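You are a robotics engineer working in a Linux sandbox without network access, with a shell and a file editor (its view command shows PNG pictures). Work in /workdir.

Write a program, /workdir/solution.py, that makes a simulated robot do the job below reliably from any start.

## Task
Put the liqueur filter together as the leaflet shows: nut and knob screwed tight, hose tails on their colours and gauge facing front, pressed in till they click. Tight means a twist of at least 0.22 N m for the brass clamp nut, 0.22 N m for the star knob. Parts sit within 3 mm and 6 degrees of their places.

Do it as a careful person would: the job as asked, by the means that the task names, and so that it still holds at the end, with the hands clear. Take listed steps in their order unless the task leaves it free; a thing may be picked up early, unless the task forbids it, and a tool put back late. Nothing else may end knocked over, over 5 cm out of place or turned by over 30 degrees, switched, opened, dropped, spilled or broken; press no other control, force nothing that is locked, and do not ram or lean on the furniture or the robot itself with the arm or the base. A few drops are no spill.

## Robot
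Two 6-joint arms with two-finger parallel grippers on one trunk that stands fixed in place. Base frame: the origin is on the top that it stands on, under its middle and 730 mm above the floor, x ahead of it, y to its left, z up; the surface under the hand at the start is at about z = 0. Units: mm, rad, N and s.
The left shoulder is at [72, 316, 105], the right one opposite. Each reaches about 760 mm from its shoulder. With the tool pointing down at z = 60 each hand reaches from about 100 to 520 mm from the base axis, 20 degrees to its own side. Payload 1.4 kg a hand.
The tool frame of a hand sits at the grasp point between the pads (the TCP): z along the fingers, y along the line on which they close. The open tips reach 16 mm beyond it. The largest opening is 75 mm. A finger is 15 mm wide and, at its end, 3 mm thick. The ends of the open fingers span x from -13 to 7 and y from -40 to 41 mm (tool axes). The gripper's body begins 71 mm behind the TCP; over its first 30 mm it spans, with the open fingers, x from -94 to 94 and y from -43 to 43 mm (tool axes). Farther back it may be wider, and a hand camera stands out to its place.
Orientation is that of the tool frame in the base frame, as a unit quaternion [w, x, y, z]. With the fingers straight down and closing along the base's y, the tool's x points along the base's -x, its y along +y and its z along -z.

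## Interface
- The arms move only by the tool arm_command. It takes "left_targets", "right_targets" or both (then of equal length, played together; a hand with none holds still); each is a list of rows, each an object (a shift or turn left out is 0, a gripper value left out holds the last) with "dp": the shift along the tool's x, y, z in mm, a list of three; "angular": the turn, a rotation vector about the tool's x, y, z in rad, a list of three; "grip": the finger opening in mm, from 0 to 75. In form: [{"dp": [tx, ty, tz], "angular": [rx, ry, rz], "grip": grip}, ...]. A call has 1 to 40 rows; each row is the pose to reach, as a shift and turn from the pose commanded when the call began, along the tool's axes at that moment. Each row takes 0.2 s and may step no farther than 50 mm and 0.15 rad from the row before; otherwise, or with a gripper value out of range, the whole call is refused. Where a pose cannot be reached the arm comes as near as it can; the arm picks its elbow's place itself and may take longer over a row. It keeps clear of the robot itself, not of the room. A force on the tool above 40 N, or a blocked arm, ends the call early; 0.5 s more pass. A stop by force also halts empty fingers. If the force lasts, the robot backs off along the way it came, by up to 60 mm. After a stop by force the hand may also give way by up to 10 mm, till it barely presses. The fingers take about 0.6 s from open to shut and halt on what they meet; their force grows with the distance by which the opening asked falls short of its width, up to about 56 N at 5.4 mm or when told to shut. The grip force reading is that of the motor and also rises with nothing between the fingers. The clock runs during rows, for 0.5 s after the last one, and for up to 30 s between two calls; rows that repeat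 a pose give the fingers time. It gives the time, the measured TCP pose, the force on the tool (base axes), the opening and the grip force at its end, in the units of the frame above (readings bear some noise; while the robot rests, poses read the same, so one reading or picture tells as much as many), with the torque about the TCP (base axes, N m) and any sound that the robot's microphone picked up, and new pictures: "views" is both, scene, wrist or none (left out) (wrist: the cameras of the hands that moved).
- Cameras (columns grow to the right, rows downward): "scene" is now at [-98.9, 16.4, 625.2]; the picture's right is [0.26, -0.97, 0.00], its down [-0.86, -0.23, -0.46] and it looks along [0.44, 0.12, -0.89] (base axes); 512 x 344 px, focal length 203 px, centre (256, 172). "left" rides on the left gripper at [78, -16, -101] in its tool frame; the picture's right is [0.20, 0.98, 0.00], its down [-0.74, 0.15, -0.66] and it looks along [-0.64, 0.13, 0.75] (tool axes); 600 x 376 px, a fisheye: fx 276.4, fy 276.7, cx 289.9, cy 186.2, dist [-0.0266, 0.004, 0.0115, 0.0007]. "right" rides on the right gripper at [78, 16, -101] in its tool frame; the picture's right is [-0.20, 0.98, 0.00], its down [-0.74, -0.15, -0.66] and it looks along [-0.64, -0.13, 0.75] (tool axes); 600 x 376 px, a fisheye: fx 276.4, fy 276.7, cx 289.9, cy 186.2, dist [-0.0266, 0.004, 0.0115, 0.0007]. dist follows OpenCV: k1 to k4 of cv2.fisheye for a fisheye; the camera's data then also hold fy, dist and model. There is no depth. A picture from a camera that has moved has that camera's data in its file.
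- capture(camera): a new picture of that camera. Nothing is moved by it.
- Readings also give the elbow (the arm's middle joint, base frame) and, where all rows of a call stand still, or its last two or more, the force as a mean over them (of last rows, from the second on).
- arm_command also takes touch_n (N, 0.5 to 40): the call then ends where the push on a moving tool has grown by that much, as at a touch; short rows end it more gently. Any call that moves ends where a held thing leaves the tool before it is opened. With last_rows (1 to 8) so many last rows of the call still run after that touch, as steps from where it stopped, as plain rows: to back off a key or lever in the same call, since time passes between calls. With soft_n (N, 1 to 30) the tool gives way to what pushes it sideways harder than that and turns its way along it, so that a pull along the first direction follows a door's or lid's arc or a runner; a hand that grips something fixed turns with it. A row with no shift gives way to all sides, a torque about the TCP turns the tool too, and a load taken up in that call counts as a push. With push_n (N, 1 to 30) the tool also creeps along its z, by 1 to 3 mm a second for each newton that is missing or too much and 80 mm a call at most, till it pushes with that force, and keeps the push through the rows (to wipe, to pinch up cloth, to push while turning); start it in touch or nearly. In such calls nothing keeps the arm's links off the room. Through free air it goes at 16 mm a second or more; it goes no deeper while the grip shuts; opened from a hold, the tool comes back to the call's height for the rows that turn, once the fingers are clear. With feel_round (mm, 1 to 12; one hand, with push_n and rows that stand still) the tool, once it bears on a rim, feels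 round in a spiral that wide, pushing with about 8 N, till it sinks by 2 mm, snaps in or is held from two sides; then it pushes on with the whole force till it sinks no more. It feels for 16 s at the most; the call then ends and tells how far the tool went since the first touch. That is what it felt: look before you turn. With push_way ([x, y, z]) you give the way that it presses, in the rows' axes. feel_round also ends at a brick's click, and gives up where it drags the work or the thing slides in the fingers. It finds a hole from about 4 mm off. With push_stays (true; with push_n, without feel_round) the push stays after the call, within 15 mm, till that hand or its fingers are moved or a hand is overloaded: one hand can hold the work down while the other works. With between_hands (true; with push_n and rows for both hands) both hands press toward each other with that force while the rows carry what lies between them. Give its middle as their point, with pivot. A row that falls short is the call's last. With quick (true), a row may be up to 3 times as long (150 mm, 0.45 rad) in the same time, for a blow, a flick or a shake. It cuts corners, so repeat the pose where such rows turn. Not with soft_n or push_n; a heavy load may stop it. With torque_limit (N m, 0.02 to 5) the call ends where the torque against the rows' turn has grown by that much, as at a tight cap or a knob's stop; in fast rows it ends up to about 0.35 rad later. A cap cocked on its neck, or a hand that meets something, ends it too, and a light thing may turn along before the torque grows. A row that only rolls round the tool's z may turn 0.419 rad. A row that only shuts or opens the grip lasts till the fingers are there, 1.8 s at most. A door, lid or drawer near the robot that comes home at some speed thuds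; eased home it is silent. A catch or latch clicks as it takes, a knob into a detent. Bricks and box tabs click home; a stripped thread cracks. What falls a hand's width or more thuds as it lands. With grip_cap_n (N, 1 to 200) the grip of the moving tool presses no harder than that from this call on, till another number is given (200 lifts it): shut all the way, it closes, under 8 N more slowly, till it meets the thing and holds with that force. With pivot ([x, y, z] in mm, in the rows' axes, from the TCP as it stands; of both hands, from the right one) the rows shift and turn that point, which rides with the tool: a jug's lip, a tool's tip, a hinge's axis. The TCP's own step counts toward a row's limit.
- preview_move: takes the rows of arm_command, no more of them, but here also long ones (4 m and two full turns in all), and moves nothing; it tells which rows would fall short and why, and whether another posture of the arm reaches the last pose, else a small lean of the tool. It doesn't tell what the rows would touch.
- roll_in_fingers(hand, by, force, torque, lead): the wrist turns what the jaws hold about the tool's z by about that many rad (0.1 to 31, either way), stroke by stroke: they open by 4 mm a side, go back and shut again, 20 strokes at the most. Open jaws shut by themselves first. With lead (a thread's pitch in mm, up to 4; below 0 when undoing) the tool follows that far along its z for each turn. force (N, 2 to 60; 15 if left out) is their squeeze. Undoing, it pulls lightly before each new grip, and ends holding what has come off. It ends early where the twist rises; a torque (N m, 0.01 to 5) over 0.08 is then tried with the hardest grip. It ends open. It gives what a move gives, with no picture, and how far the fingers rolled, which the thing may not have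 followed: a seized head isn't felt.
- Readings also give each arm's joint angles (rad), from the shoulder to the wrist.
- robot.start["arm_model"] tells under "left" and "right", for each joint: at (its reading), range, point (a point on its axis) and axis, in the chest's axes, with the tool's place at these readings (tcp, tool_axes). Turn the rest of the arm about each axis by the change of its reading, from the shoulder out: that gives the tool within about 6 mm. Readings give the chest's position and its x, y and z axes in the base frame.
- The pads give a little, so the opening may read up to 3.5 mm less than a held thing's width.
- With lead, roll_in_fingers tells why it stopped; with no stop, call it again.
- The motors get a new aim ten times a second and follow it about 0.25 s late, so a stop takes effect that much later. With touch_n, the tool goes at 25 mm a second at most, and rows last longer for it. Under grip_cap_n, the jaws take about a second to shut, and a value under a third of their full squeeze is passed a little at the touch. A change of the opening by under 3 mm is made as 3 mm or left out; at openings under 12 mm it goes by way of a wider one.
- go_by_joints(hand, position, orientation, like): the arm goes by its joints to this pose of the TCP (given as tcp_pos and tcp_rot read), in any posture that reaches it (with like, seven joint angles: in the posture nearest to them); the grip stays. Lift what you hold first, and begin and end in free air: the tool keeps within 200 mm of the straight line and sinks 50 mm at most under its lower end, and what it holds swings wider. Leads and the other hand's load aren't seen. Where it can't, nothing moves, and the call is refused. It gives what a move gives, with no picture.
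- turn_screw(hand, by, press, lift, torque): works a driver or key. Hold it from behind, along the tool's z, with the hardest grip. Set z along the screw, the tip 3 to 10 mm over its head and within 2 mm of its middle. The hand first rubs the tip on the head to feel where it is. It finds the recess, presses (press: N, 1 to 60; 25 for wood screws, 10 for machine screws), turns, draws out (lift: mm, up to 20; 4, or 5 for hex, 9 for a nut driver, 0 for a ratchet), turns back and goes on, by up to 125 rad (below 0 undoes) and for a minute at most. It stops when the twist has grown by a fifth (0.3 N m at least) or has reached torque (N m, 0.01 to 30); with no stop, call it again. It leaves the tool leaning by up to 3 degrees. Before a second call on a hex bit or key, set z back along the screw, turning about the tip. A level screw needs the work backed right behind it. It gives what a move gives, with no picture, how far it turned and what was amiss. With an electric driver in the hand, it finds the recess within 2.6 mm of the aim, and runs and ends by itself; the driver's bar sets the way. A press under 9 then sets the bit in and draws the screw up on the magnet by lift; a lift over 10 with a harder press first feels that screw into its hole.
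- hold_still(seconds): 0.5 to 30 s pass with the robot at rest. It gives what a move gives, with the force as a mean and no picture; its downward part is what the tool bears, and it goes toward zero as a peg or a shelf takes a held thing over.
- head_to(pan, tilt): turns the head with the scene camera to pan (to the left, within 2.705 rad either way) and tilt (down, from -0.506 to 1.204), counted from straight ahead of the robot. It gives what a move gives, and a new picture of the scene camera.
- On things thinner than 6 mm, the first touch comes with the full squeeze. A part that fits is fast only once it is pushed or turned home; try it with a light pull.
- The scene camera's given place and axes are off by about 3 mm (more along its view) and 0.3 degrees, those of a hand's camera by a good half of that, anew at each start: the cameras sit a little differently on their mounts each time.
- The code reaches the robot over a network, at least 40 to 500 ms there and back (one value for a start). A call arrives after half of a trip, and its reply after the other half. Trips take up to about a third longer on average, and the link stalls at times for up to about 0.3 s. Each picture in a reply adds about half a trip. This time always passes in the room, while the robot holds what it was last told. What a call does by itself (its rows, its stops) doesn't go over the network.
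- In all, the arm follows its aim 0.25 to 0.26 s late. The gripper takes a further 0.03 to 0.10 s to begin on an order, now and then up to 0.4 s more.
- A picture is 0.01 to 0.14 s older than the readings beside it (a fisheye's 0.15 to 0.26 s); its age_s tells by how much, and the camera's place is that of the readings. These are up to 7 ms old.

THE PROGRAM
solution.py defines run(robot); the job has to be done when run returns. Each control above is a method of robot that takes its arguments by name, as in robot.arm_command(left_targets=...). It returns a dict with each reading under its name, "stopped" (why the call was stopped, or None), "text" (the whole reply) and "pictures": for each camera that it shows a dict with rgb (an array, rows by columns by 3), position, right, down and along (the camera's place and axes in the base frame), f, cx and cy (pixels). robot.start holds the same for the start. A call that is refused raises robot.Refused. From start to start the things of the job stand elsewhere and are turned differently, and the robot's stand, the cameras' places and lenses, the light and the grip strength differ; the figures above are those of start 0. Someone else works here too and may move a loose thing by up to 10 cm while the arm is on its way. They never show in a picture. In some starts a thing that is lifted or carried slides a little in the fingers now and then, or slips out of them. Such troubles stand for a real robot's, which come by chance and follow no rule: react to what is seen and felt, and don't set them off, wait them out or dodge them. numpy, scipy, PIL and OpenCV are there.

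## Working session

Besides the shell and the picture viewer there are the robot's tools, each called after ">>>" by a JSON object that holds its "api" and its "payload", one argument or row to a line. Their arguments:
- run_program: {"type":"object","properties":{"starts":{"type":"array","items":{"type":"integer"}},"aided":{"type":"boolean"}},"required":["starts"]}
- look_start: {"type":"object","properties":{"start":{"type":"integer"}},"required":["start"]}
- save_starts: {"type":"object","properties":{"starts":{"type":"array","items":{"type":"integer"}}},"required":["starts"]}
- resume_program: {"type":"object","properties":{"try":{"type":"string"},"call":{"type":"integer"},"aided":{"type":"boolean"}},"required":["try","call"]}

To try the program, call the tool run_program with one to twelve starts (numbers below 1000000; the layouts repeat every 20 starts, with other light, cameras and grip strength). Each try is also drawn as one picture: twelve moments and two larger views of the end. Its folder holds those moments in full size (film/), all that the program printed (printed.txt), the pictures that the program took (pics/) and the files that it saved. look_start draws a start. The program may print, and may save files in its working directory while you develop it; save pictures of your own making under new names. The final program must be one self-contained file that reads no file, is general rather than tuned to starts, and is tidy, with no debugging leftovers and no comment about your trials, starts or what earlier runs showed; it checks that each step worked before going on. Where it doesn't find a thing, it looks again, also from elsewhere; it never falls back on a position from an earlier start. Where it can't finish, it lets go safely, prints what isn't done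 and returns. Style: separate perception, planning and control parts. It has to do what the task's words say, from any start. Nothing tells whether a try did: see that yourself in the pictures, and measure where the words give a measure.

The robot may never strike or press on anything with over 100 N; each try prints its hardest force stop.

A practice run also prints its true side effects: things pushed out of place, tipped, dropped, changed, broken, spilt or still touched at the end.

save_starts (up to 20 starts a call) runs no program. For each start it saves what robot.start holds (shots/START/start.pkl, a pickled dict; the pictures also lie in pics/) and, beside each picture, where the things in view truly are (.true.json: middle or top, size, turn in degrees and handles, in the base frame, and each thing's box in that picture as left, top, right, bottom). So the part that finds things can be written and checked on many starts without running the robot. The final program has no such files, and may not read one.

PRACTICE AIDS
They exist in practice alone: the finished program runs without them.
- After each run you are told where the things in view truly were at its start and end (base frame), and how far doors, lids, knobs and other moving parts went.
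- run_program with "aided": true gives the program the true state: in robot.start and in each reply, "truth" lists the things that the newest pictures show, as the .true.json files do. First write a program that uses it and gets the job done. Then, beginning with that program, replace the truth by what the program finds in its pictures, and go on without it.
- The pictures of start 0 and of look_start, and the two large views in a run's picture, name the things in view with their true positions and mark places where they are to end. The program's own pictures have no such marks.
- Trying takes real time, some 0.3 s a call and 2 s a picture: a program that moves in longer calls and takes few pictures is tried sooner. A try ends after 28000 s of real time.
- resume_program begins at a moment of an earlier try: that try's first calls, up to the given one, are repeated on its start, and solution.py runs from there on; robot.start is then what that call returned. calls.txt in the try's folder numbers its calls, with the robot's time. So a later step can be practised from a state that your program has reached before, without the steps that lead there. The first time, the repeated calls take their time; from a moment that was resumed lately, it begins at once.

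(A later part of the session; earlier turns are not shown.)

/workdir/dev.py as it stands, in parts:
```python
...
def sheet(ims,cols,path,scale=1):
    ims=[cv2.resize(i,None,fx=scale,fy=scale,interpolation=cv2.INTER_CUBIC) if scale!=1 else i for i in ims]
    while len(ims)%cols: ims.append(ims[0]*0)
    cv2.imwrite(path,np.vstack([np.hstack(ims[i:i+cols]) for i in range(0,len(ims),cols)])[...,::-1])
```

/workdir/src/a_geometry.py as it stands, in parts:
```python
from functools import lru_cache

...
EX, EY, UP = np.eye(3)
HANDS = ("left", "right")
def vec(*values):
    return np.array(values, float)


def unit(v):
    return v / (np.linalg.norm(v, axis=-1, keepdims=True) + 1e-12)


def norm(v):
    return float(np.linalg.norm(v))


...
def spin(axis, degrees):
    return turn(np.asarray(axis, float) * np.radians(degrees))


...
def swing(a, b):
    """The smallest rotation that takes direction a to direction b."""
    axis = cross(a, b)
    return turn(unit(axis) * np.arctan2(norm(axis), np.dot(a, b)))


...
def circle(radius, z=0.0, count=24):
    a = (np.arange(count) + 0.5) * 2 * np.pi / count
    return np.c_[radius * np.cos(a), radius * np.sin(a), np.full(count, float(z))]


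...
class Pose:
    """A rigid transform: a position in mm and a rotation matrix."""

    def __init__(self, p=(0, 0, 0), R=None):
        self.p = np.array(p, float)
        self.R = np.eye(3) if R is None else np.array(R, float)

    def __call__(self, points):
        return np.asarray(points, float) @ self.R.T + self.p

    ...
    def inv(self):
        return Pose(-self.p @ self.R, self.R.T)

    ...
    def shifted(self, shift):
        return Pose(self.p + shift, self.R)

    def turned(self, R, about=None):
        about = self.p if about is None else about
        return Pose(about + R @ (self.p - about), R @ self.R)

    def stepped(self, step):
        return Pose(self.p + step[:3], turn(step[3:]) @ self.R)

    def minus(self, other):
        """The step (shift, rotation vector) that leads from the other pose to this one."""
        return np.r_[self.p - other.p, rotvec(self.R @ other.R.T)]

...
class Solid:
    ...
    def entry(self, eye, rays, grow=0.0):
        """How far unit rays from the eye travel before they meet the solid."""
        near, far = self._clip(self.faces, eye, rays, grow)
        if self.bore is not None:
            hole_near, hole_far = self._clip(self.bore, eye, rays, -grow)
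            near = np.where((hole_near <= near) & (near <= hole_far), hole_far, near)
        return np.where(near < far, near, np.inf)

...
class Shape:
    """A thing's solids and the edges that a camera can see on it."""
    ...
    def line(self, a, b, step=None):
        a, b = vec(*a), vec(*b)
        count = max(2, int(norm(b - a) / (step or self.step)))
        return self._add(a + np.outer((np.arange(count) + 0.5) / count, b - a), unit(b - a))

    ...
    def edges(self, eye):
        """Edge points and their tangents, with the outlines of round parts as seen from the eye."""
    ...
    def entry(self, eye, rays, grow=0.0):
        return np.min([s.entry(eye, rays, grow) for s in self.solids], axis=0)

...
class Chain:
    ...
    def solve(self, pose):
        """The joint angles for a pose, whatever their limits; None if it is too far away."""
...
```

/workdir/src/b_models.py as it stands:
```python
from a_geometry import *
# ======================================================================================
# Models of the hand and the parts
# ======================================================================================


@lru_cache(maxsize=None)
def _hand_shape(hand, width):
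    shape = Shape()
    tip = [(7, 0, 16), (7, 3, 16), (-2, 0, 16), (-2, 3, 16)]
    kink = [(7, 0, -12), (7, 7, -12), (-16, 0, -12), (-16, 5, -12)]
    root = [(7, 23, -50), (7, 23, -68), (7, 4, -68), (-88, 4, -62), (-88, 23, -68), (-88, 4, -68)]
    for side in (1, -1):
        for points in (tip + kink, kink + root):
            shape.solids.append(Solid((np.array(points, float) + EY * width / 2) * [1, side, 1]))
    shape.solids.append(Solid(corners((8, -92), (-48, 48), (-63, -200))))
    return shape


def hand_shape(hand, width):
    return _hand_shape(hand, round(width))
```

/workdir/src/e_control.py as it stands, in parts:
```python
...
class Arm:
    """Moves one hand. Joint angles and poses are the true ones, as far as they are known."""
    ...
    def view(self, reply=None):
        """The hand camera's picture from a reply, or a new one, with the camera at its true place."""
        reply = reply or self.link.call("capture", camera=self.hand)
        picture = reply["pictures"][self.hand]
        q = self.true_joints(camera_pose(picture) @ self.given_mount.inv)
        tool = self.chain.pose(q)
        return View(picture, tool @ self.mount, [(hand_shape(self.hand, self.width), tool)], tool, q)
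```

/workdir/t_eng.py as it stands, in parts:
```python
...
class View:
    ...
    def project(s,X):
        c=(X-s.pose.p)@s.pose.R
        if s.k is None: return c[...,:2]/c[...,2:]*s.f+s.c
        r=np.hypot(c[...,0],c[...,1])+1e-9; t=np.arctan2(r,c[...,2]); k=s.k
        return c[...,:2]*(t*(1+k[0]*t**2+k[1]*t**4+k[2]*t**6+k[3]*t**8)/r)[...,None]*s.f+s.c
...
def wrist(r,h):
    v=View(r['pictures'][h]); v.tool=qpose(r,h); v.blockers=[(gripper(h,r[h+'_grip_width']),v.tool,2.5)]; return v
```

>>> {"api": "run_program", "payload": {
  "starts": [25,27,36,39,31,53],
  "aided": true
}}

```text
start 25: the program ran to its end; ended at 90 s after 31 calls; force stops 0; side effects: none; picture: runs/011_start25/film.png
truly, at the start (base frame, mm): filter base middle [407.0, -4.0, 81.0], turned 78.0 degrees; drain disc middle [401.0, 379.0, 13.0], turned 90.0 degrees; filter pad middle [326.0, 379.0, 18.0], turned 90.0 degrees; drain disc middle [401.0, 289.0, 13.0], turned 90.0 degrees; filter pad middle [326.0, 289.0, 18.0], turned 90.0 degrees; drain disc middle [412.0, 208.0, 13.0], turned -55.0 degrees; filter pad middle [326.0, 199.0, 18.0], turned 90.0 degrees; drain disc middle [213.0, 402.0, 12.0], turned -79.0 degrees; bowl seal middle [392.0, -238.0, 19.0], turned 86.0 degrees; filter bowl middle [446.0, -406.0, 60.0], turned -98.0 degrees; brass clamp nut middle [251.0, 289.0, 15.0], turned 90.0 degrees; star knob middle [244.0, 167.0, 21.0], turned 161.0 degrees; blue hose tail middle [274.0, -173.0, 20.0], turned 33.0 degrees; yellow hose tail middle [272.0, -292.0, 33.0], turned -94.0 degrees; pressure gauge middle [219.0, -306.0, 17.0], turned 22.0 degrees; bowl board middle [357.0, -298.0, 10.0], turned -94.0 degrees
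truly, at the end (base frame, mm): filter base middle [407.0, -4.0, 81.0], turned 78.0 degrees; drain disc middle [401.0, 379.0, 13.0], turned 90.0 degrees; filter pad middle [326.0, 379.0, 18.0], turned 90.0 degrees; drain disc middle [401.0, 289.0, 13.0], turned 90.0 degrees; filter pad middle [326.0, 289.0, 18.0], turned 90.0 degrees; drain disc middle [412.0, 208.0, 13.0], turned -55.0 degrees; filter pad middle [326.0, 199.0, 18.0], turned 90.0 degrees; drain disc middle [213.0, 402.0, 12.0], turned -79.0 degrees; bowl seal middle [392.0, -238.0, 19.0], turned 86.0 degrees; filter bowl middle [446.0, -406.0, 60.0], turned -98.0 degrees; brass clamp nut middle [251.0, 289.0, 15.0], turned 90.0 degrees; star knob middle [244.0, 167.0, 21.0], turned 161.0 degrees; blue hose tail middle [274.0, -173.0, 20.0], turned 33.0 degrees; yellow hose tail middle [272.0, -292.0, 33.0], turned -94.0 degrees; pressure gauge middle [219.0, -306.0, 17.0], turned 22.0 degrees; bowl board middle [357.0, -298.0, 10.0], turned -94.0 degrees

start 27: the program ran to its end; ended at 89 s after 30 calls; force stops 0; side effects: none; picture: runs/011_start27/film.png
truly, at the start (base frame, mm): filter base middle [354.0, -78.0, 81.0], turned -91.0 degrees; drain disc middle [404.0, 320.0, 13.0], turned 87.0 degrees; filter pad middle [326.0, 279.0, 18.0], turned 90.0 degrees; drain disc middle [401.0, 189.0, 13.0], turned 90.0 degrees; filter pad middle [326.0, 189.0, 18.0], turned 90.0 degrees; drain disc middle [401.0, 99.0, 13.0], turned 90.0 degrees; filter pad middle [326.0, 99.0, 18.0], turned 90.0 degrees; drain disc middle [83.0, 155.0, 5.0], turned 173.0 degrees; bowl seal middle [385.0, -334.0, 19.0], turned 85.0 degrees; filter bowl middle [462.0, -463.0,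 60.0], turned -1.0 degrees; brass clamp nut middle [256.0, 161.0, 15.0], turned -136.0 degrees; star knob middle [251.0, 99.0, 21.0], turned 90.0 degrees; blue hose tail middle [261.0, -241.0, 12.0], turned 127.0 degrees; yellow hose tail middle [264.0, -386.0, 33.0], turned -95.0 degrees; pressure gauge middle [204.0, -430.0, 20.0], turned -5.0 degrees; bowl board middle [349.0, -393.0, 10.0], turned -95.0 degrees
truly, at the end (base frame, mm): filter base middle [354.0, -78.0, 81.0], turned -91.0 degrees; drain disc middle [404.0, 320.0, 13.0], turned 87.0 degrees; filter pad middle [326.0, 279.0, 18.0], turned 90.0 degrees; drain disc middle [401.0, 189.0, 13.0], turned 90.0 degrees; filter pad middle [326.0, 189.0, 18.0], turned 90.0 degrees; drain disc middle [401.0, 99.0, 13.0], turned 90.0 degrees; filter pad middle [326.0, 99.0, 18.0], turned 90.0 degrees; drain disc middle [83.0, 155.0, 5.0], turned 173.0 degrees; bowl seal middle [385.0, -334.0, 19.0], turned 85.0 degrees; filter bowl middle [462.0, -463.0, 60.0], turned -1.0 degrees; brass clamp nut middle [256.0, 161.0, 15.0], turned -136.0 degrees; star knob middle [251.0, 99.0, 21.0], turned 90.0 degrees; blue hose tail middle [261.0, -241.0, 12.0], turned 127.0 degrees; yellow hose tail middle [264.0, -386.0, 33.0], turned -95.0 degrees; pressure gauge middle [204.0, -430.0, 20.0], turned -5.0 degrees; bowl board middle [349.0, -393.0, 10.0], turned -95.0 degrees
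unreach filter bowl

start 36: the program ran to its end; ended at 88 s after 30 calls; force stops 0; side effects: none; picture: runs/011_start36/film.png
truly, at the start (base frame, mm): filter base middle [342.0, -195.0, 81.0], turned 45.0 degrees; drain disc middle [346.0, 286.0, 5.0], turned -49.0 degrees; filter pad middle [337.0, 194.0, 18.0], turned 90.0 degrees; drain disc middle [411.0, 104.0, 13.0], turned 90.0 degrees; filter pad middle [336.0, 104.0, 18.0], turned 90.0 degrees; drain disc middle [411.0, 14.0, 13.0], turned 90.0 degrees; filter pad middle [336.0, 14.0, 18.0], turned 90.0 degrees; drain disc middle [120.0, 64.0, 5.0], turned 171.0 degrees; bowl seal middle [361.0, -425.0, 19.0], turned 92.0 degrees; filter bowl middle [406.0, -599.0, 60.0], turned 41.0 degrees; brass clamp nut middle [261.0, 104.0, 15.0], turned 90.0 degrees; star knob middle [261.0, 14.0, 21.0], turned 90.0 degrees; blue hose tail middle [242.0, -375.0, 20.0], turned 0.0 degrees; yellow hose tail middle [248.0, -492.0, 33.0], turned -88.0 degrees; pressure gauge middle [251.0, -562.0, 44.0], turned -88.0 degrees; filter leaflet middle [613.0, -250.0, 133.0], turned -93.0 degrees
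truly, at the end (base frame, mm): filter base middle [342.0, -195.0, 81.0], turned 45.0 degrees; drain disc middle [346.0, 286.0, 5.0], turned -49.0 degrees; filter pad middle [337.0, 194.0, 18.0], turned 90.0 degrees; drain disc middle [411.0, 104.0, 13.0], turned 90.0 degrees; filter pad middle [336.0, 104.0, 18.0], turned 90.0 degrees; drain disc middle [411.0, 14.0, 13.0], turned 90.0 degrees; filter pad middle [336.0, 14.0, 18.0], turned 90.0 degrees; drain disc middle [120.0, 64.0, 5.0], turned 171.0 degrees; bowl seal middle [361.0, -425.0, 19.0], turned 92.0 degrees; filter bowl middle [406.0, -599.0, 60.0], turned 41.0 degrees; brass clamp nut middle [261.0, 104.0, 15.0], turned 90.0 degrees; star knob middle [261.0, 14.0, 21.0], turned 90.0 degrees; blue hose tail middle [242.0, -375.0, 20.0], turned 0.0 degrees; yellow hose tail middle [248.0, -492.0, 33.0], turned -88.0 degrees; pressure gauge middle [251.0, -562.0, 44.0], turned -88.0 degrees; folded blue t-shirt middle [334.0, 628.0, 52.0], turned -90.0 degrees
unreach filter bowl

start 39: the program ran to its end; ended at 95 s after 30 calls; force stops 0; side effects: none; picture: runs/011_start39/film.png
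truly, at the start (base frame, mm): filter base middle [301.0, 168.0, 81.0], turned 1.0 degrees; drain disc middle [352.0, 539.0, 13.0], turned 92.0 degrees; filter pad middle [277.0, 536.0, 18.0], turned 92.0 degrees; drain disc middle [355.0, 449.0, 13.0], turned 92.0 degrees; filter pad middle [281.0, 446.0, 18.0], turned 92.0 degrees; drain disc middle [383.0, 336.0, 13.0], turned -2.0 degrees; filter pad middle [284.0, 356.0, 18.0], turned 92.0 degrees; drain disc middle [28.0, 513.0, 5.0], turned 134.0 degrees; bowl seal middle [333.0, -68.0, 19.0], turned 90.0 degrees; filter bowl middle [414.0, -269.0, 58.0], turned 31.0 degrees; brass clamp nut middle [206.0, 443.0, 15.0], turned 92.0 degrees; star knob middle [209.0, 353.0, 21.0], turned 92.0 degrees; blue hose tail middle [209.0, -14.0, 20.0], turned -29.0 degrees; yellow hose tail middle [218.0, -131.0, 33.0], turned -90.0 degrees; pressure gauge middle [245.0, -265.0, 16.0], turned -17.0 degrees; disc board middle [281.0, 446.0, 11.0], turned -88.0 degrees
truly, at the end (base frame, mm): filter base middle [301.0, 168.0, 81.0], turned 1.0 degrees; drain disc middle [352.0, 539.0, 13.0], turned 92.0 degrees; filter pad middle [277.0, 536.0, 18.0], turned 92.0 degrees; drain disc middle [355.0, 449.0, 13.0], turned 92.0 degrees; filter pad middle [281.0, 446.0, 18.0], turned 92.0 degrees; drain disc middle [383.0, 336.0, 13.0], turned -2.0 degrees; filter pad middle [284.0, 356.0, 18.0], turned 92.0 degrees; drain disc middle [28.0, 513.0, 5.0], turned 134.0 degrees; bowl seal middle [333.0, -68.0, 19.0], turned 90.0 degrees; filter bowl middle [414.0, -269.0, 58.0], turned 31.0 degrees; brass clamp nut middle [206.0, 443.0, 15.0], turned 92.0 degrees; star knob middle [209.0, 353.0, 21.0], turned 92.0 degrees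; blue hose tail middle [209.0, -14.0, 20.0], turned -29.0 degrees; yellow hose tail middle [218.0, -131.0, 33.0], turned -90.0 degrees; pressure gauge middle [245.0, -265.0, 16.0], turned -17.0 degrees; disc board middle [281.0, 446.0, 11.0], turned -88.0 degrees
unreach cal

start 31: the program ran to its end; ended at 87 s after 31 calls; force stops 0; side effects: none; picture: runs/011_start31/film.png
truly, at the start (base frame, mm): filter base middle [340.0, -11.0, 81.0], turned 19.0 degrees; drain disc middle [417.0, 409.0, 12.0], turned -117.0 degrees; filter pad middle [327.0, 371.0, 18.0], turned 83.0 degrees; drain disc middle [389.0, 272.0, 13.0], turned 83.0 degrees; filter pad middle [315.0, 282.0, 18.0], turned 83.0 degrees; drain disc middle [378.0, 183.0, 13.0], turned 83.0 degrees; filter pad middle [304.0, 192.0, 18.0], turned 83.0 degrees; bowl seal middle [362.0, -233.0, 19.0], turned 87.0 degrees; filter bowl middle [372.0, -414.0, 60.0], turned -97.0 degrees; brass clamp nut middle [226.0, 290.0, 15.0], turned -15.0 degrees; star knob middle [229.0, 202.0, 21.0], turned 83.0 degrees; blue hose tail middle [248.0, -219.0, 33.0], turned -93.0 degrees; yellow hose tail middle [244.0, -288.0, 33.0], turned -93.0 degrees; pressure gauge middle [240.0, -358.0, 44.0], turned -93.0 degrees; bowl board middle [329.0, -293.0, 10.0], turned -93.0 degrees; disc board middle [315.0, 282.0, 11.0], turned -97.0 degrees
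truly, at the end (base frame, mm): filter base middle [340.0, -11.0, 81.0], turned 19.0 degrees; drain disc middle [417.0, 409.0, 12.0], turned -117.0 degrees; filter pad middle [327.0, 371.0, 18.0], turned 83.0 degrees; drain disc middle [389.0, 272.0, 13.0], turned 83.0 degrees; filter pad middle [315.0, 282.0, 18.0], turned 83.0 degrees; drain disc middle [378.0, 183.0, 13.0], turned 83.0 degrees; filter pad middle [304.0, 192.0, 18.0], turned 83.0 degrees; drain disc middle [129.0, 406.0, 5.0], turned -7.0 degrees; bowl seal middle [362.0, -233.0, 19.0], turned 87.0 degrees; filter bowl middle [372.0, -414.0, 60.0], turned -97.0 degrees; brass clamp nut middle [226.0, 290.0, 15.0], turned -15.0 degrees; star knob middle [229.0, 202.0, 21.0], turned 83.0 degrees; blue hose tail middle [248.0, -219.0, 33.0], turned -93.0 degrees; yellow hose tail middle [244.0, -288.0, 33.0], turned -93.0 degrees; pressure gauge middle [240.0, -358.0, 44.0], turned -93.0 degrees; bowl board middle [329.0, -293.0, 10.0], turned -93.0 degrees

start 53: the program ran to its end; ended at 93 s after 31 calls; force stops 0; side effects: none; picture: runs/011_start53/film.png
truly, at the start (base frame, mm): filter base middle [394.0, -189.0, 81.0], turned 95.0 degrees; drain disc middle [434.0, 204.0, 13.0], turned -97.0 degrees; filter pad middle [341.0, 202.0, 18.0], turned 89.0 degrees; drain disc middle [415.0, 111.0, 13.0], turned 89.0 degrees; filter pad middle [340.0, 112.0, 18.0], turned 89.0 degrees; drain disc middle [414.0, 21.0, 13.0], turned 89.0 degrees; filter pad middle [339.0, 22.0, 18.0], turned 89.0 degrees; drain disc middle [110.0, 131.0, 5.0], turned -129.0 degrees; bowl seal middle [356.0, -413.0, 19.0], turned 91.0 degrees; filter bowl middle [329.0, -588.0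, 60.0], turned -119.0 degrees; brass clamp nut middle [265.0, 112.0, 15.0], turned 89.0 degrees; star knob middle [264.0, 22.0, 21.0], turned 89.0 degrees; blue hose tail middle [255.0, -351.0, 20.0], turned -64.0 degrees; yellow hose tail middle [243.0, -478.0, 33.0], turned -89.0 degrees; pressure gauge middle [244.0, -548.0, 44.0], turned -89.0 degrees; disc board middle [340.0, 112.0, 11.0], turned -91.0 degrees
truly, at the end (base frame, mm): filter base middle [394.0, -189.0, 81.0], turned 95.0 degrees; drain disc middle [434.0, 204.0, 13.0], turned -97.0 degrees; filter pad middle [341.0, 202.0, 18.0], turned 89.0 degrees; drain disc middle [415.0, 111.0, 13.0], turned 89.0 degrees; filter pad middle [340.0, 112.0, 18.0], turned 89.0 degrees; drain disc middle [414.0, 21.0, 13.0], turned 89.0 degrees; filter pad middle [339.0, 22.0, 18.0], turned 89.0 degrees; drain disc middle [110.0, 131.0, 5.0], turned -129.0 degrees; bowl seal middle [356.0, -413.0, 19.0], turned 91.0 degrees; filter bowl middle [329.0, -588.0, 60.0], turned -119.0 degrees; brass clamp nut middle [265.0, 112.0, 15.0], turned 89.0 degrees; star knob middle [264.0, 22.0, 21.0], turned 89.0 degrees; blue hose tail middle [255.0, -351.0, 20.0], turned -64.0 degrees; yellow hose tail middle [243.0, -478.0, 33.0], turned -89.0 degrees; pressure gauge middle [244.0, -548.0, 44.0], turned -89.0 degrees; folded blue t-shirt middle [334.0, 628.0, 52.0], turned -90.0 degrees
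```

```bash
cd /workdir; cat runs/011*/printed.txt
```

```text
unreach filter bowl
unreach filter bowl
unreach cal
```

```bash
cd /workdir; cat > ds.py <<'E'
import sys; sys.path.insert(0,'/workdir/src'); sys.path.insert(0,'/workdir')
import pickle,glob,cv2,numpy as np
from dev import sheet
np.set_printoptions(precision=2,suppress=True,linewidth=170)
RUNS={4:'010_start4',**{s:f'011_start{s}' for s in(25,27,36,39,31,53)}}
def load(s): return pickle.load(open(f'/workdir/runs/{RUNS[s]}/log.pkl','rb'))
E
python - <<'E'
from ds import *
from dev import proj
ims=[]
for s,names in((4,['brass clamp nut','star knob','blue hose tail','yellow hose tail','pressure gauge']),(25,['pressure gauge','yellow hose tail','drain disc']),(27,['pressure gauge','star knob']),(39,['pressure gauge','filter bowl']),(31,['filter bowl','bowl seal','filter pad'])):
    st,T,log=load(s)
    for n in names:
        tag,h,w,r=[l for l in log if l[0]==n][0]; P=r['pictures'][h]
        R=100 if 'bowl' in n else 60; cy=95 if n!='filter bowl' else 100
        im=P['rgb'][max(0,cy-R):max(0,cy-R)+2*R,296-R:296+R][::-1,::-1] if 1 else 0
        ims.append(cv2.resize(im,(360,360),interpolation=cv2.INTER_CUBIC))
sheet(ims,5,'v/a.png')
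E
```

```text
(no output)
```

View /workdir/v/a.png

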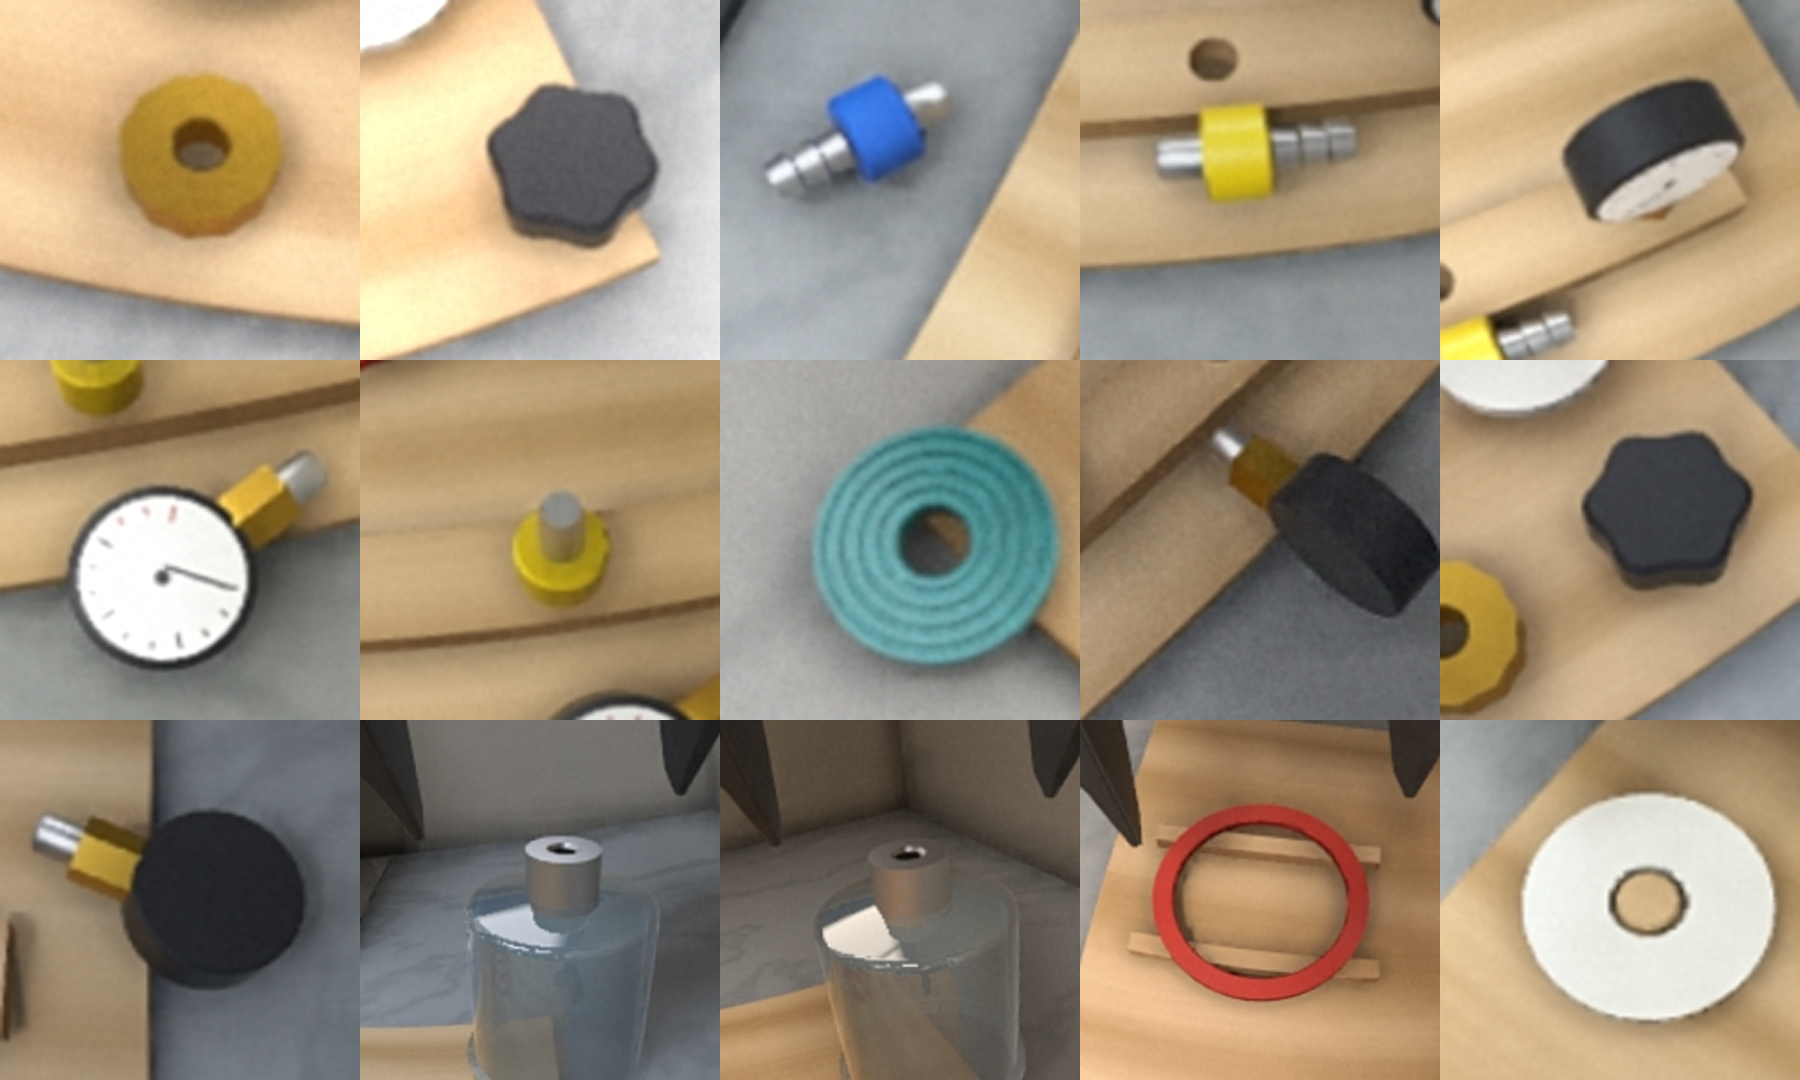

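```bash
cd /workdir; python - <<'E'
from ds import *
import t_eng as te
from a_geometry import *
ims=[]
for s,n in((4,'drain disc'),(25,'filter bowl'),(27,'star knob'),(39,'filter bowl')):
    st,T,log=load(s)
    tag,h,w,r=[l for l in log if l[0]==n][0]; v=te.wrist(r,h); W=r[h+'_grip_width']
    k=4; im=cv2.resize(v.rgb,None,fx=k,fy=k,interpolation=cv2.INTER_CUBIC)
    for side in(1,-1):
      for p in [(7,0,16),(7,3,16),(-2,0,16),(-2,3,16),(7,0,-12),(7,7,-12),(-16,0,-12),(7,23,-50),(7,0,-30),(7,0,-50)]:
        u=(v.project(v.tool((np.array(p)+EY*W/2)*[1,side,1]))+.5)*k-.5; cv2.circle(im,tuple(u.round().astype(int)),2,(255,0,255),-1)
    x0=(110 if h=='left' else 180)*k
    c=im[130*k:250*k,x0:x0+310*k].astype(np.float32); c=(255*(c/255)**0.6).astype(np.uint8)
    ims.append(np.hstack([c[:,:450],c[:,-450:]]))
sheet(ims,2,'v/a.png')
E
```

```text
(no output)
```

View /workdir/v/a.png

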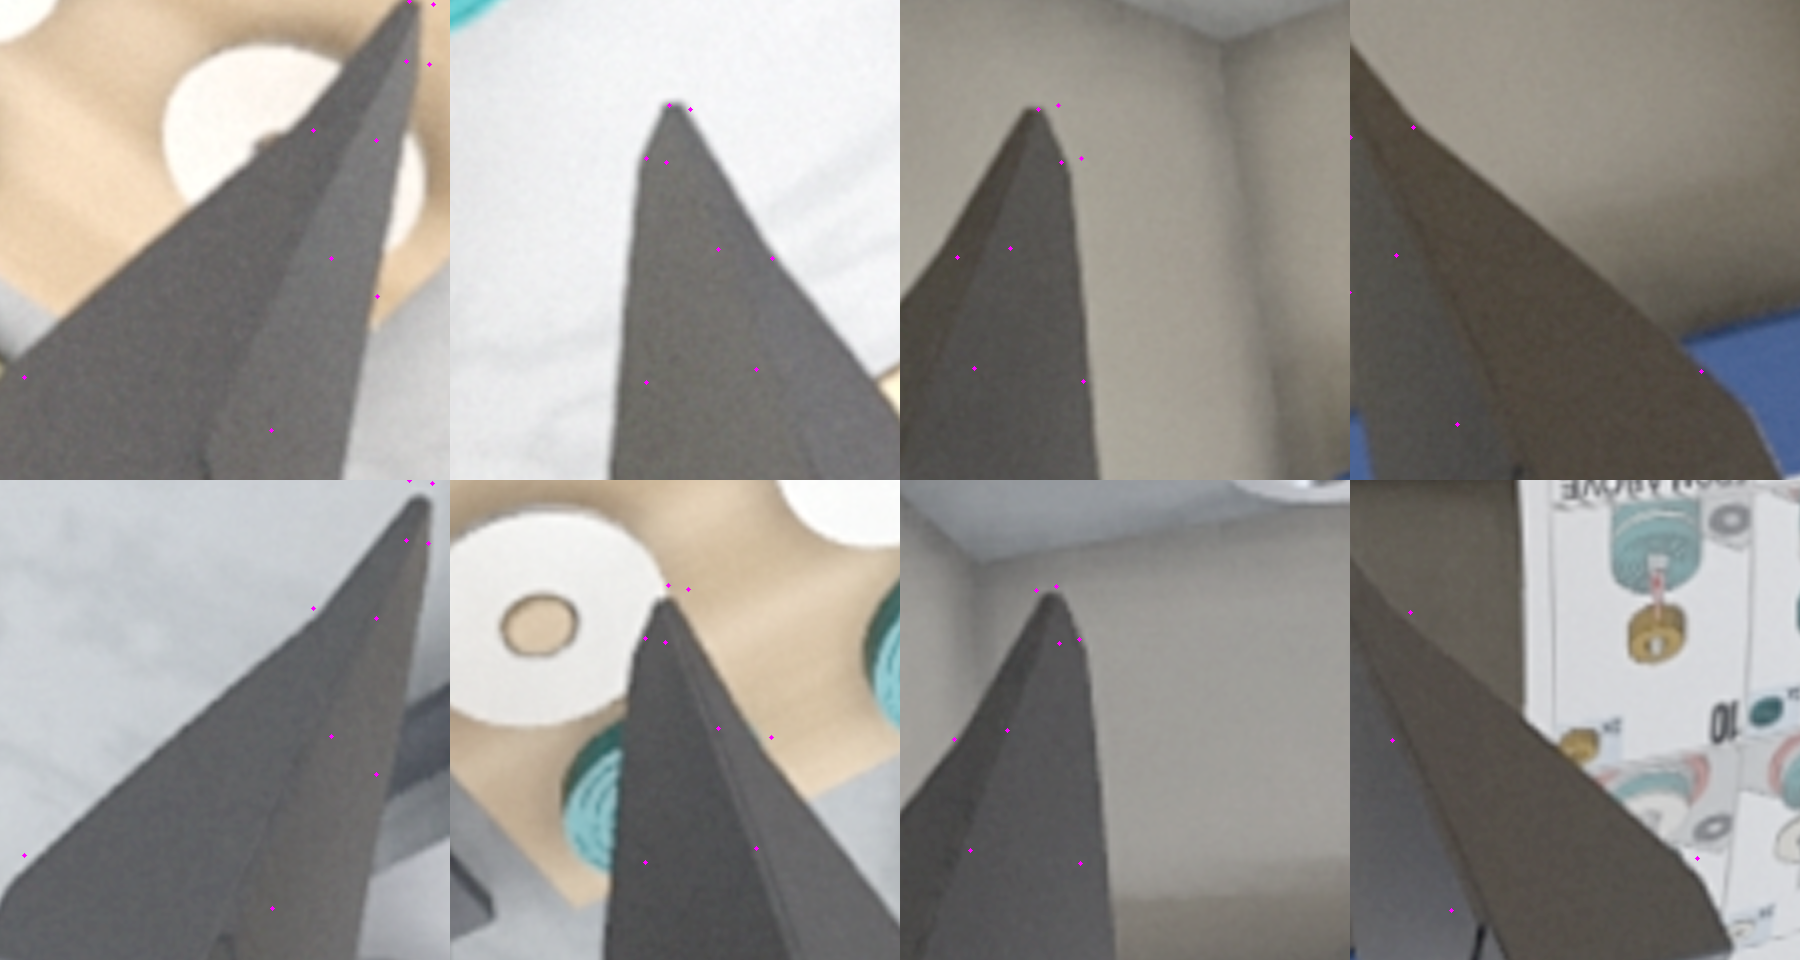

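```bash
cd /workdir; cat > src/c_vision.py <<'E'
from b_models import *
# ======================================================================================
# Perception
# ======================================================================================


def camera_pose(picture):
    axes = np.c_[picture["right"], picture["down"], picture["along"]]
    return Pose(picture["position"], Rotation.from_matrix(axes).as_matrix())


def spread(across, height, tilt, yaw):
    """How far a pose may be off, in mm and degrees."""
    return np.r_[across, across, height, np.radians([tilt, tilt, yaw])]


class View:
    """A picture, the place of its camera and the known things that may hide others in it."""

    FISHEYE_RADIUS = 292

    def __init__(self, picture, pose, blockers=(), tool=None, q=None):
        self.picture, self.rgb, self.pose = picture, picture["rgb"], pose
        self.blockers, self.tool, self.q = list(blockers), tool, q
        self.focal = vec(picture["f"], picture.get("fy", picture["f"]))
        self.centre = vec(picture["cx"], picture["cy"])
        self.lens = picture.get("dist")

    def _stretch(self, angle):
        return np.polyval([*self.lens[::-1], 1], angle ** 2)

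    def project(self, points):
        c = (points - self.pose.p) @ self.pose.R
        if self.lens is None:
            return c[..., :2] / np.maximum(c[..., 2:], 1e-3) * self.focal + self.centre
        radius = np.hypot(c[..., 0], c[..., 1]) + 1e-9
        angle = np.minimum(np.arctan2(radius, c[..., 2]), 1.6)
        return c[..., :2] * (angle * self._stretch(angle) / radius)[..., None] * self.focal + self.centre

    def rays(self, pixels):
        xy = (pixels - self.centre) / self.focal
        depth = np.ones(xy.shape[:-1])
        if self.lens is not None:
            angle = radius = np.linalg.norm(xy, axis=-1) + 1e-9
            for _ in range(5):
                angle = radius / self._stretch(angle)
            depth = radius / np.tan(angle)
        return unit(np.concatenate([xy, depth[..., None]], axis=-1)) @ self.pose.R.T

    def framed(self, pixels):
        inside = (pixels > 3).all(-1) & (pixels < vec(*self.rgb.shape[1::-1]) - 4).all(-1)
        if self.lens is not None:
            inside &= np.linalg.norm(pixels - self.centre, axis=-1) < self.FISHEYE_RADIUS
        return inside

    def free_range(self, rays, grow=1.5):
        """How far rays go before they meet one of the blockers."""
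        ranges = [shape.entry(at.inv(self.pose.p), rays @ at.R, grow) for shape, at in self.blockers]
        return np.min([np.full(len(rays), 1e5), *ranges], axis=0)

    def shows(self, points):
        rays = points - self.pose.p
        return self.framed(self.project(points)) & (self.free_range(unit(rays)) > np.linalg.norm(rays, axis=1))

    @cached_property
    def gradients(self):
        smooth = cv2.GaussianBlur(self.rgb.astype(np.float32), (0, 0), 0.7)
        return cv2.Sobel(smooth, -1, 1, 0, scale=1 / 8), cv2.Sobel(smooth, -1, 0, 1, scale=1 / 8)

    def visible_edges(self, shape, pose):
        """The shape's edge points that are in sight, their tangents, and what share of it they are."""
        eye = pose.inv(self.pose.p)
        points, tangents = shape.edges(eye)
        if shape.solids:
            facing = shape.entry(eye, unit(points - eye), -0.25) > np.linalg.norm(points - eye, axis=1) - 1.2
            points, tangents = points[facing], tangents[facing]
        shown = self.shows(pose(points))
        return points[shown], tangents[shown], shown.sum() / max(len(shown), 1)

    def outline(self, pose, points, tangents):
        pixels = self.project(pose(points))
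        along = unit(self.project(pose(points + 0.3 * tangents)) - pixels)
        return pixels, np.c_[-along[:, 1], along[:, 0]]

    def contrast(self, pixels, normals):
        """The strength of edges across the given normals, for a row of pixels per normal."""
        pixels = pixels.astype(np.float32)
        gx, gy = (cv2.remap(g, pixels[..., 0], pixels[..., 1], cv2.INTER_LINEAR) for g in self.gradients)
        nx, ny = normals.astype(np.float32).T[:, :, None, None]
        across, along = gx * nx + gy * ny, gy * nx - gx * ny
        return np.maximum(np.linalg.norm(across, axis=-1) - 0.7 * np.linalg.norm(along, axis=-1), 0)

    def slide(self, shape, pose, reach, step=2, most=160):
        """Moves a pose across the picture to where its edges fit best. Gives the score and the pose."""
        points, tangents, _ = self.visible_edges(shape, pose)
        if len(points) < 8:
            return 0.0, pose
        some = slice(None, None, len(points) // most + 1)
        pixels, normals = self.outline(pose, points[some], tangents[some])
        shifts = np.mgrid[-reach:reach + 1:step, -reach:reach + 1:step].reshape(2, -1).T
        strength = self.contrast(pixels[:, None] + shifts, normals)
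        scores = (strength / (strength + 6)).mean(0)
        middle = pixels.mean(0)
        start, end = self.rays(middle), self.rays(middle + shifts[scores.argmax()])
        distance = norm(pose(points).mean(0) - self.pose.p)
        if reach > 12:
            return scores.max(), pose.turned(swing(start, end), self.pose.p)
        return scores.max(), pose.shifted((end - start) * distance)

    def match(self, pose, points, tangents, span):
        """For each edge point the likeliest edge in the picture within a span, with a weight."""
        pixels, normals = self.outline(pose, points, tangents)
        offsets = np.arange(-span - 0.5, span + 0.6, 0.5)
        strength = self.contrast(pixels[:, None] + offsets[:, None] * normals[:, None], normals)
        strength = cv2.GaussianBlur(strength, (3, 1), 0)
        inner = strength[:, 1:-1]
        peaks = (inner >= strength[:, :-2]) & (inner > strength[:, 2:])
        scores = peaks * inner / (inner + 10) * np.exp(-0.5 * (offsets[1:-1] / (0.6 * span)) ** 2)
        best, rows = scores.argmax(1) + 1, np.arange(len(points))
        a, b, c = (strength[rows, best + i] for i in (-1, 0, 1))
        offset = offsets[best] + 0.25 * np.clip((a - c) / np.minimum(a - 2 * b + c, -1e-6), -1, 1)
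        return pixels + offset[:, None] * normals, normals, (scores.max(1) > 0) * b * b / (b * b + 12)

    def fit(self, shape, pose, sigma, spans=(5, 4, 3, 2, 2), prior=None):
        """Fits a pose to the edges. Gives it, the share of edges met and the share in sight."""
        prior, nudges = prior or pose, vec(0.1, 0.1, 0.1, 1e-3, 1e-3, 1e-3)
        for span in spans:
            points, tangents, share = self.visible_edges(shape, pose)
            if len(points) < 8:
                return pose, 0.0, 0.0
            targets, normals, weights = self.match(pose, points, tangents, span)

            def misses(trial):
                return ((self.project(trial(points)) - targets) * normals).sum(1)

            errors = misses(pose)
            slopes = np.stack([misses(pose.stepped(n)) - errors for n in np.diag(nudges)], 1) / nudges
            step, off = np.zeros(6), pose.minus(prior)
            for _ in range(5):
                trust = 2 * weights / (1 + ((errors + slopes @ step) / (0.25 * span)) ** 2)
                step = -np.linalg.solve(slopes.T @ (slopes * trust[:, None]) + np.diag(sigma ** -2),
                                        slopes.T @ (trust * errors) + off / sigma ** 2)
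            pose = pose.stepped(step)
        return pose, float((weights * (np.abs(misses(pose)) < 1.0)).mean()), share

    def seek(self, shape, pose, sigma, reach=30, rolls=(0,)):
        """Fits a pose that may be far off because the camera's place is uncertain."""
        sight = unit(pose.p - self.pose.p)
        trials = [self.slide(shape, pose.turned(spin(sight, roll), self.pose.p), reach) for roll in rolls]
        return self.fit(shape, max(trials, key=lambda trial: trial[0])[1], sigma, (7, 6, 5, 4, 3, 2, 2))
E
sed -i 's/from functools import lru_cache/from functools import cached_property, lru_cache/' src/a_geometry.py
cat >> ds.py <<'E'
from e_control import *
class FakeLink:
    def __init__(s,st): s.readings=dict(st)
def arms(st):
    l=FakeLink(st); return l,{h:Arm(l,h) for h in HANDS}
def mkview(l,A,e):
    tag,h,w,r=e; l.readings.update(r)
    if h=='scene': return View(r['pictures'][h],camera_pose(r['pictures'][h]))
    A[h].way=w; return A[h].view(r)
def draw(v,items,k=3,col=(255,0,255)):
    im=cv2.resize(v.rgb,None,fx=k,fy=k,interpolation=cv2.INTER_CUBIC)
    for shape,pose in items:
        P,T,_=v.visible_edges(shape,pose)
        for u in (v.project(pose(P))+.5)*k-.5: cv2.circle(im,tuple((u*4).round().astype(int)),3,col,-1,cv2.LINE_AA,2)
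    return im
def crop(v,items,at,R,size=360):
    k=size/2/R; u=v.project(at); im=draw(v,items,k)
    return cv2.getRectSubPix(im,(size,size),tuple(((u+.5)*k).tolist()))
E
cat > t4.py <<'E'
# finger outline bundle
from ds import *
from scipy.optimize import least_squares
X0=np.array([[7,2.3,16],[7,7,-12],[7,23,-50],[7,0,16],[-2,0,15],[-17,0,-12],[-40,0,-30]],float)
def model(X,W,near):
    s=Shape(1.5)
    for side in(1,-1):
        P=(X+EY*W/2)*[1,side,1]
        s.line(P[0],P[1],2).line(P[1],P[1]+(P[2]-P[1])*.7,2).line(P[0],P[3],1)
        if W>50 or side==near: s.line(P[3],P[4],1.)
        if W>50: s.line(P[4],P[5],2.5).line(P[5],P[6],2.5)
    return s
S=[]
for s in RUNS:
    st,T,log=load(s); l,A=arms(st)
    for h in HANDS:
        V=[]
        for e in log:
            if e[1]==h:
                v=mkview(l,A,e); v.blockers=[]; v.pose=A[h].mount; V.append((v,A[h].width))
        S.append((s,h,V))
print([round(w,1) for v,w in S[0][2]])
counts={}
def pts(X,W,near):
    # fixed sample counts
    out=[];tan=[]
    for side in(1,-1):
        P=(X+EY*W/2)*[1,side,1]; segs=[(P[0],P[1],12),(P[1],P[1]+(P[2]-P[1])*.7,10),(P[0],P[3],2)]
        if W>50 or side==near: segs.append((P[3],P[4],7))
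        if W>50: segs+=[(P[4],P[5],12),(P[5],P[6],10)]
        for a,b,n in segs: out.append(a+np.outer((np.arange(n)+.5)/n,b-a)); tan.append(np.tile(unit(b-a),(n,1)))
    return np.vstack(out),np.vstack(tan)
X=X0.copy(); M=np.zeros((len(S),6))
for span in(6,4,3,2,2):
    obs=[]
    for i,(s,h,V) in enumerate(S):
        near=1 if h=='left' else -1
        for v,W in V[::2]:
            P,Tn=pts(X,W,near); obs.append((i,v,W,near,*v.match(Pose().stepped(M[i]),P,Tn,span)))
    def f(x):
        X_=x[:21].reshape(7,3); M_=x[21:].reshape(-1,6)
        r=[((v.project(Pose().stepped(M_[i])(pts(X_,W,n)[0]))-t)*nr).sum(1)*w for i,v,W,n,t,nr,w in obs]
        return np.concatenate(r+[(X_-X0).ravel()/3,X_[[3,4],1]*10,(M_/[1.7,1.7,1.7,.003,.003,.003]).ravel(),M_.mean(0)[:3]*30])
    r=least_squares(f,np.r_[X.ravel(),M.ravel()],loss='soft_l1',f_scale=.5,max_nfev=5,x_scale=np.r_[np.ones(21),np.tile([1,1,1,.01,.01,.01],len(S))])
    X=r.x[:21].reshape(7,3); M=r.x[21:].reshape(-1,6); print(span,np.median(np.abs(r.fun)))
print(X); print(M*[1,1,1,57,57,57])
ims=[]
for i in(0,3,5):
    for j in(0,-1):
        v,W=S[i][2][j]; ims.append(draw(v,[(model(X,W,1 if S[i][1]=='left' else -1),Pose().stepped(M[i]))],2)[240:560,200:1000])
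sheet(ims,2,'v/a.png')
E
time python t4.py
```

```text
[12.0, 12.0, 12.0, 12.0, 12.0, 12.0, 12.0, 74.8, 74.8, 74.8, 74.8, 74.8]
6 0.4988250997774688
4 0.38822685640690513
3 0.27351516776304596
2 0.22776142270754038
2 0.1277553827210021
[[  7.07   2.66  15.85]
 [  7.19   7.6  -12.09]
 [  7.44  23.2  -49.88]
 [  6.6    0.19  15.38]
 [ -4.29   0.01  14.82]
 [-23.11   0.47  -6.04]
 [-42.22   1.88 -27.5 ]]
[[ 0.53 -1.43 -0.19  0.12  0.13  0.05]
 [ 0.07 -0.56  0.51 -0.02  0.03  0.16]
 [ 0.01 -0.58 -2.85  0.23 -0.07 -0.01]
 [ 1.97 -0.53 -2.22  0.04  0.03  0.1 ]
 [-3.79 -0.13  3.01 -0.01 -0.08 -0.01]
 [ 1.36 -0.91 -1.11  0.16  0.07  0.08]
 [-0.05 -1.12 -1.59  0.05 -0.01  0.24]
 [-0.59 -0.2   0.27 -0.01  0.16  0.12]
 [-0.24 -1.66 -1.56  0.5   0.02  0.3 ]
 [-3.28 -1.47  4.8   0.27  0.04  0.23]
 [ 1.95  0.94  0.01  0.25  0.1   0.1 ]
 [ 1.95 -1.33 -0.96  0.2  -0.05 -0.07]
 [-1.66 -0.73  0.98  0.05  0.21 -0.03]
 [-3.56 -0.28  3.47  0.07 -0.05 -0.06]]
real	0m26.879s
user	0m28.789s
sys	0m0.828s
```

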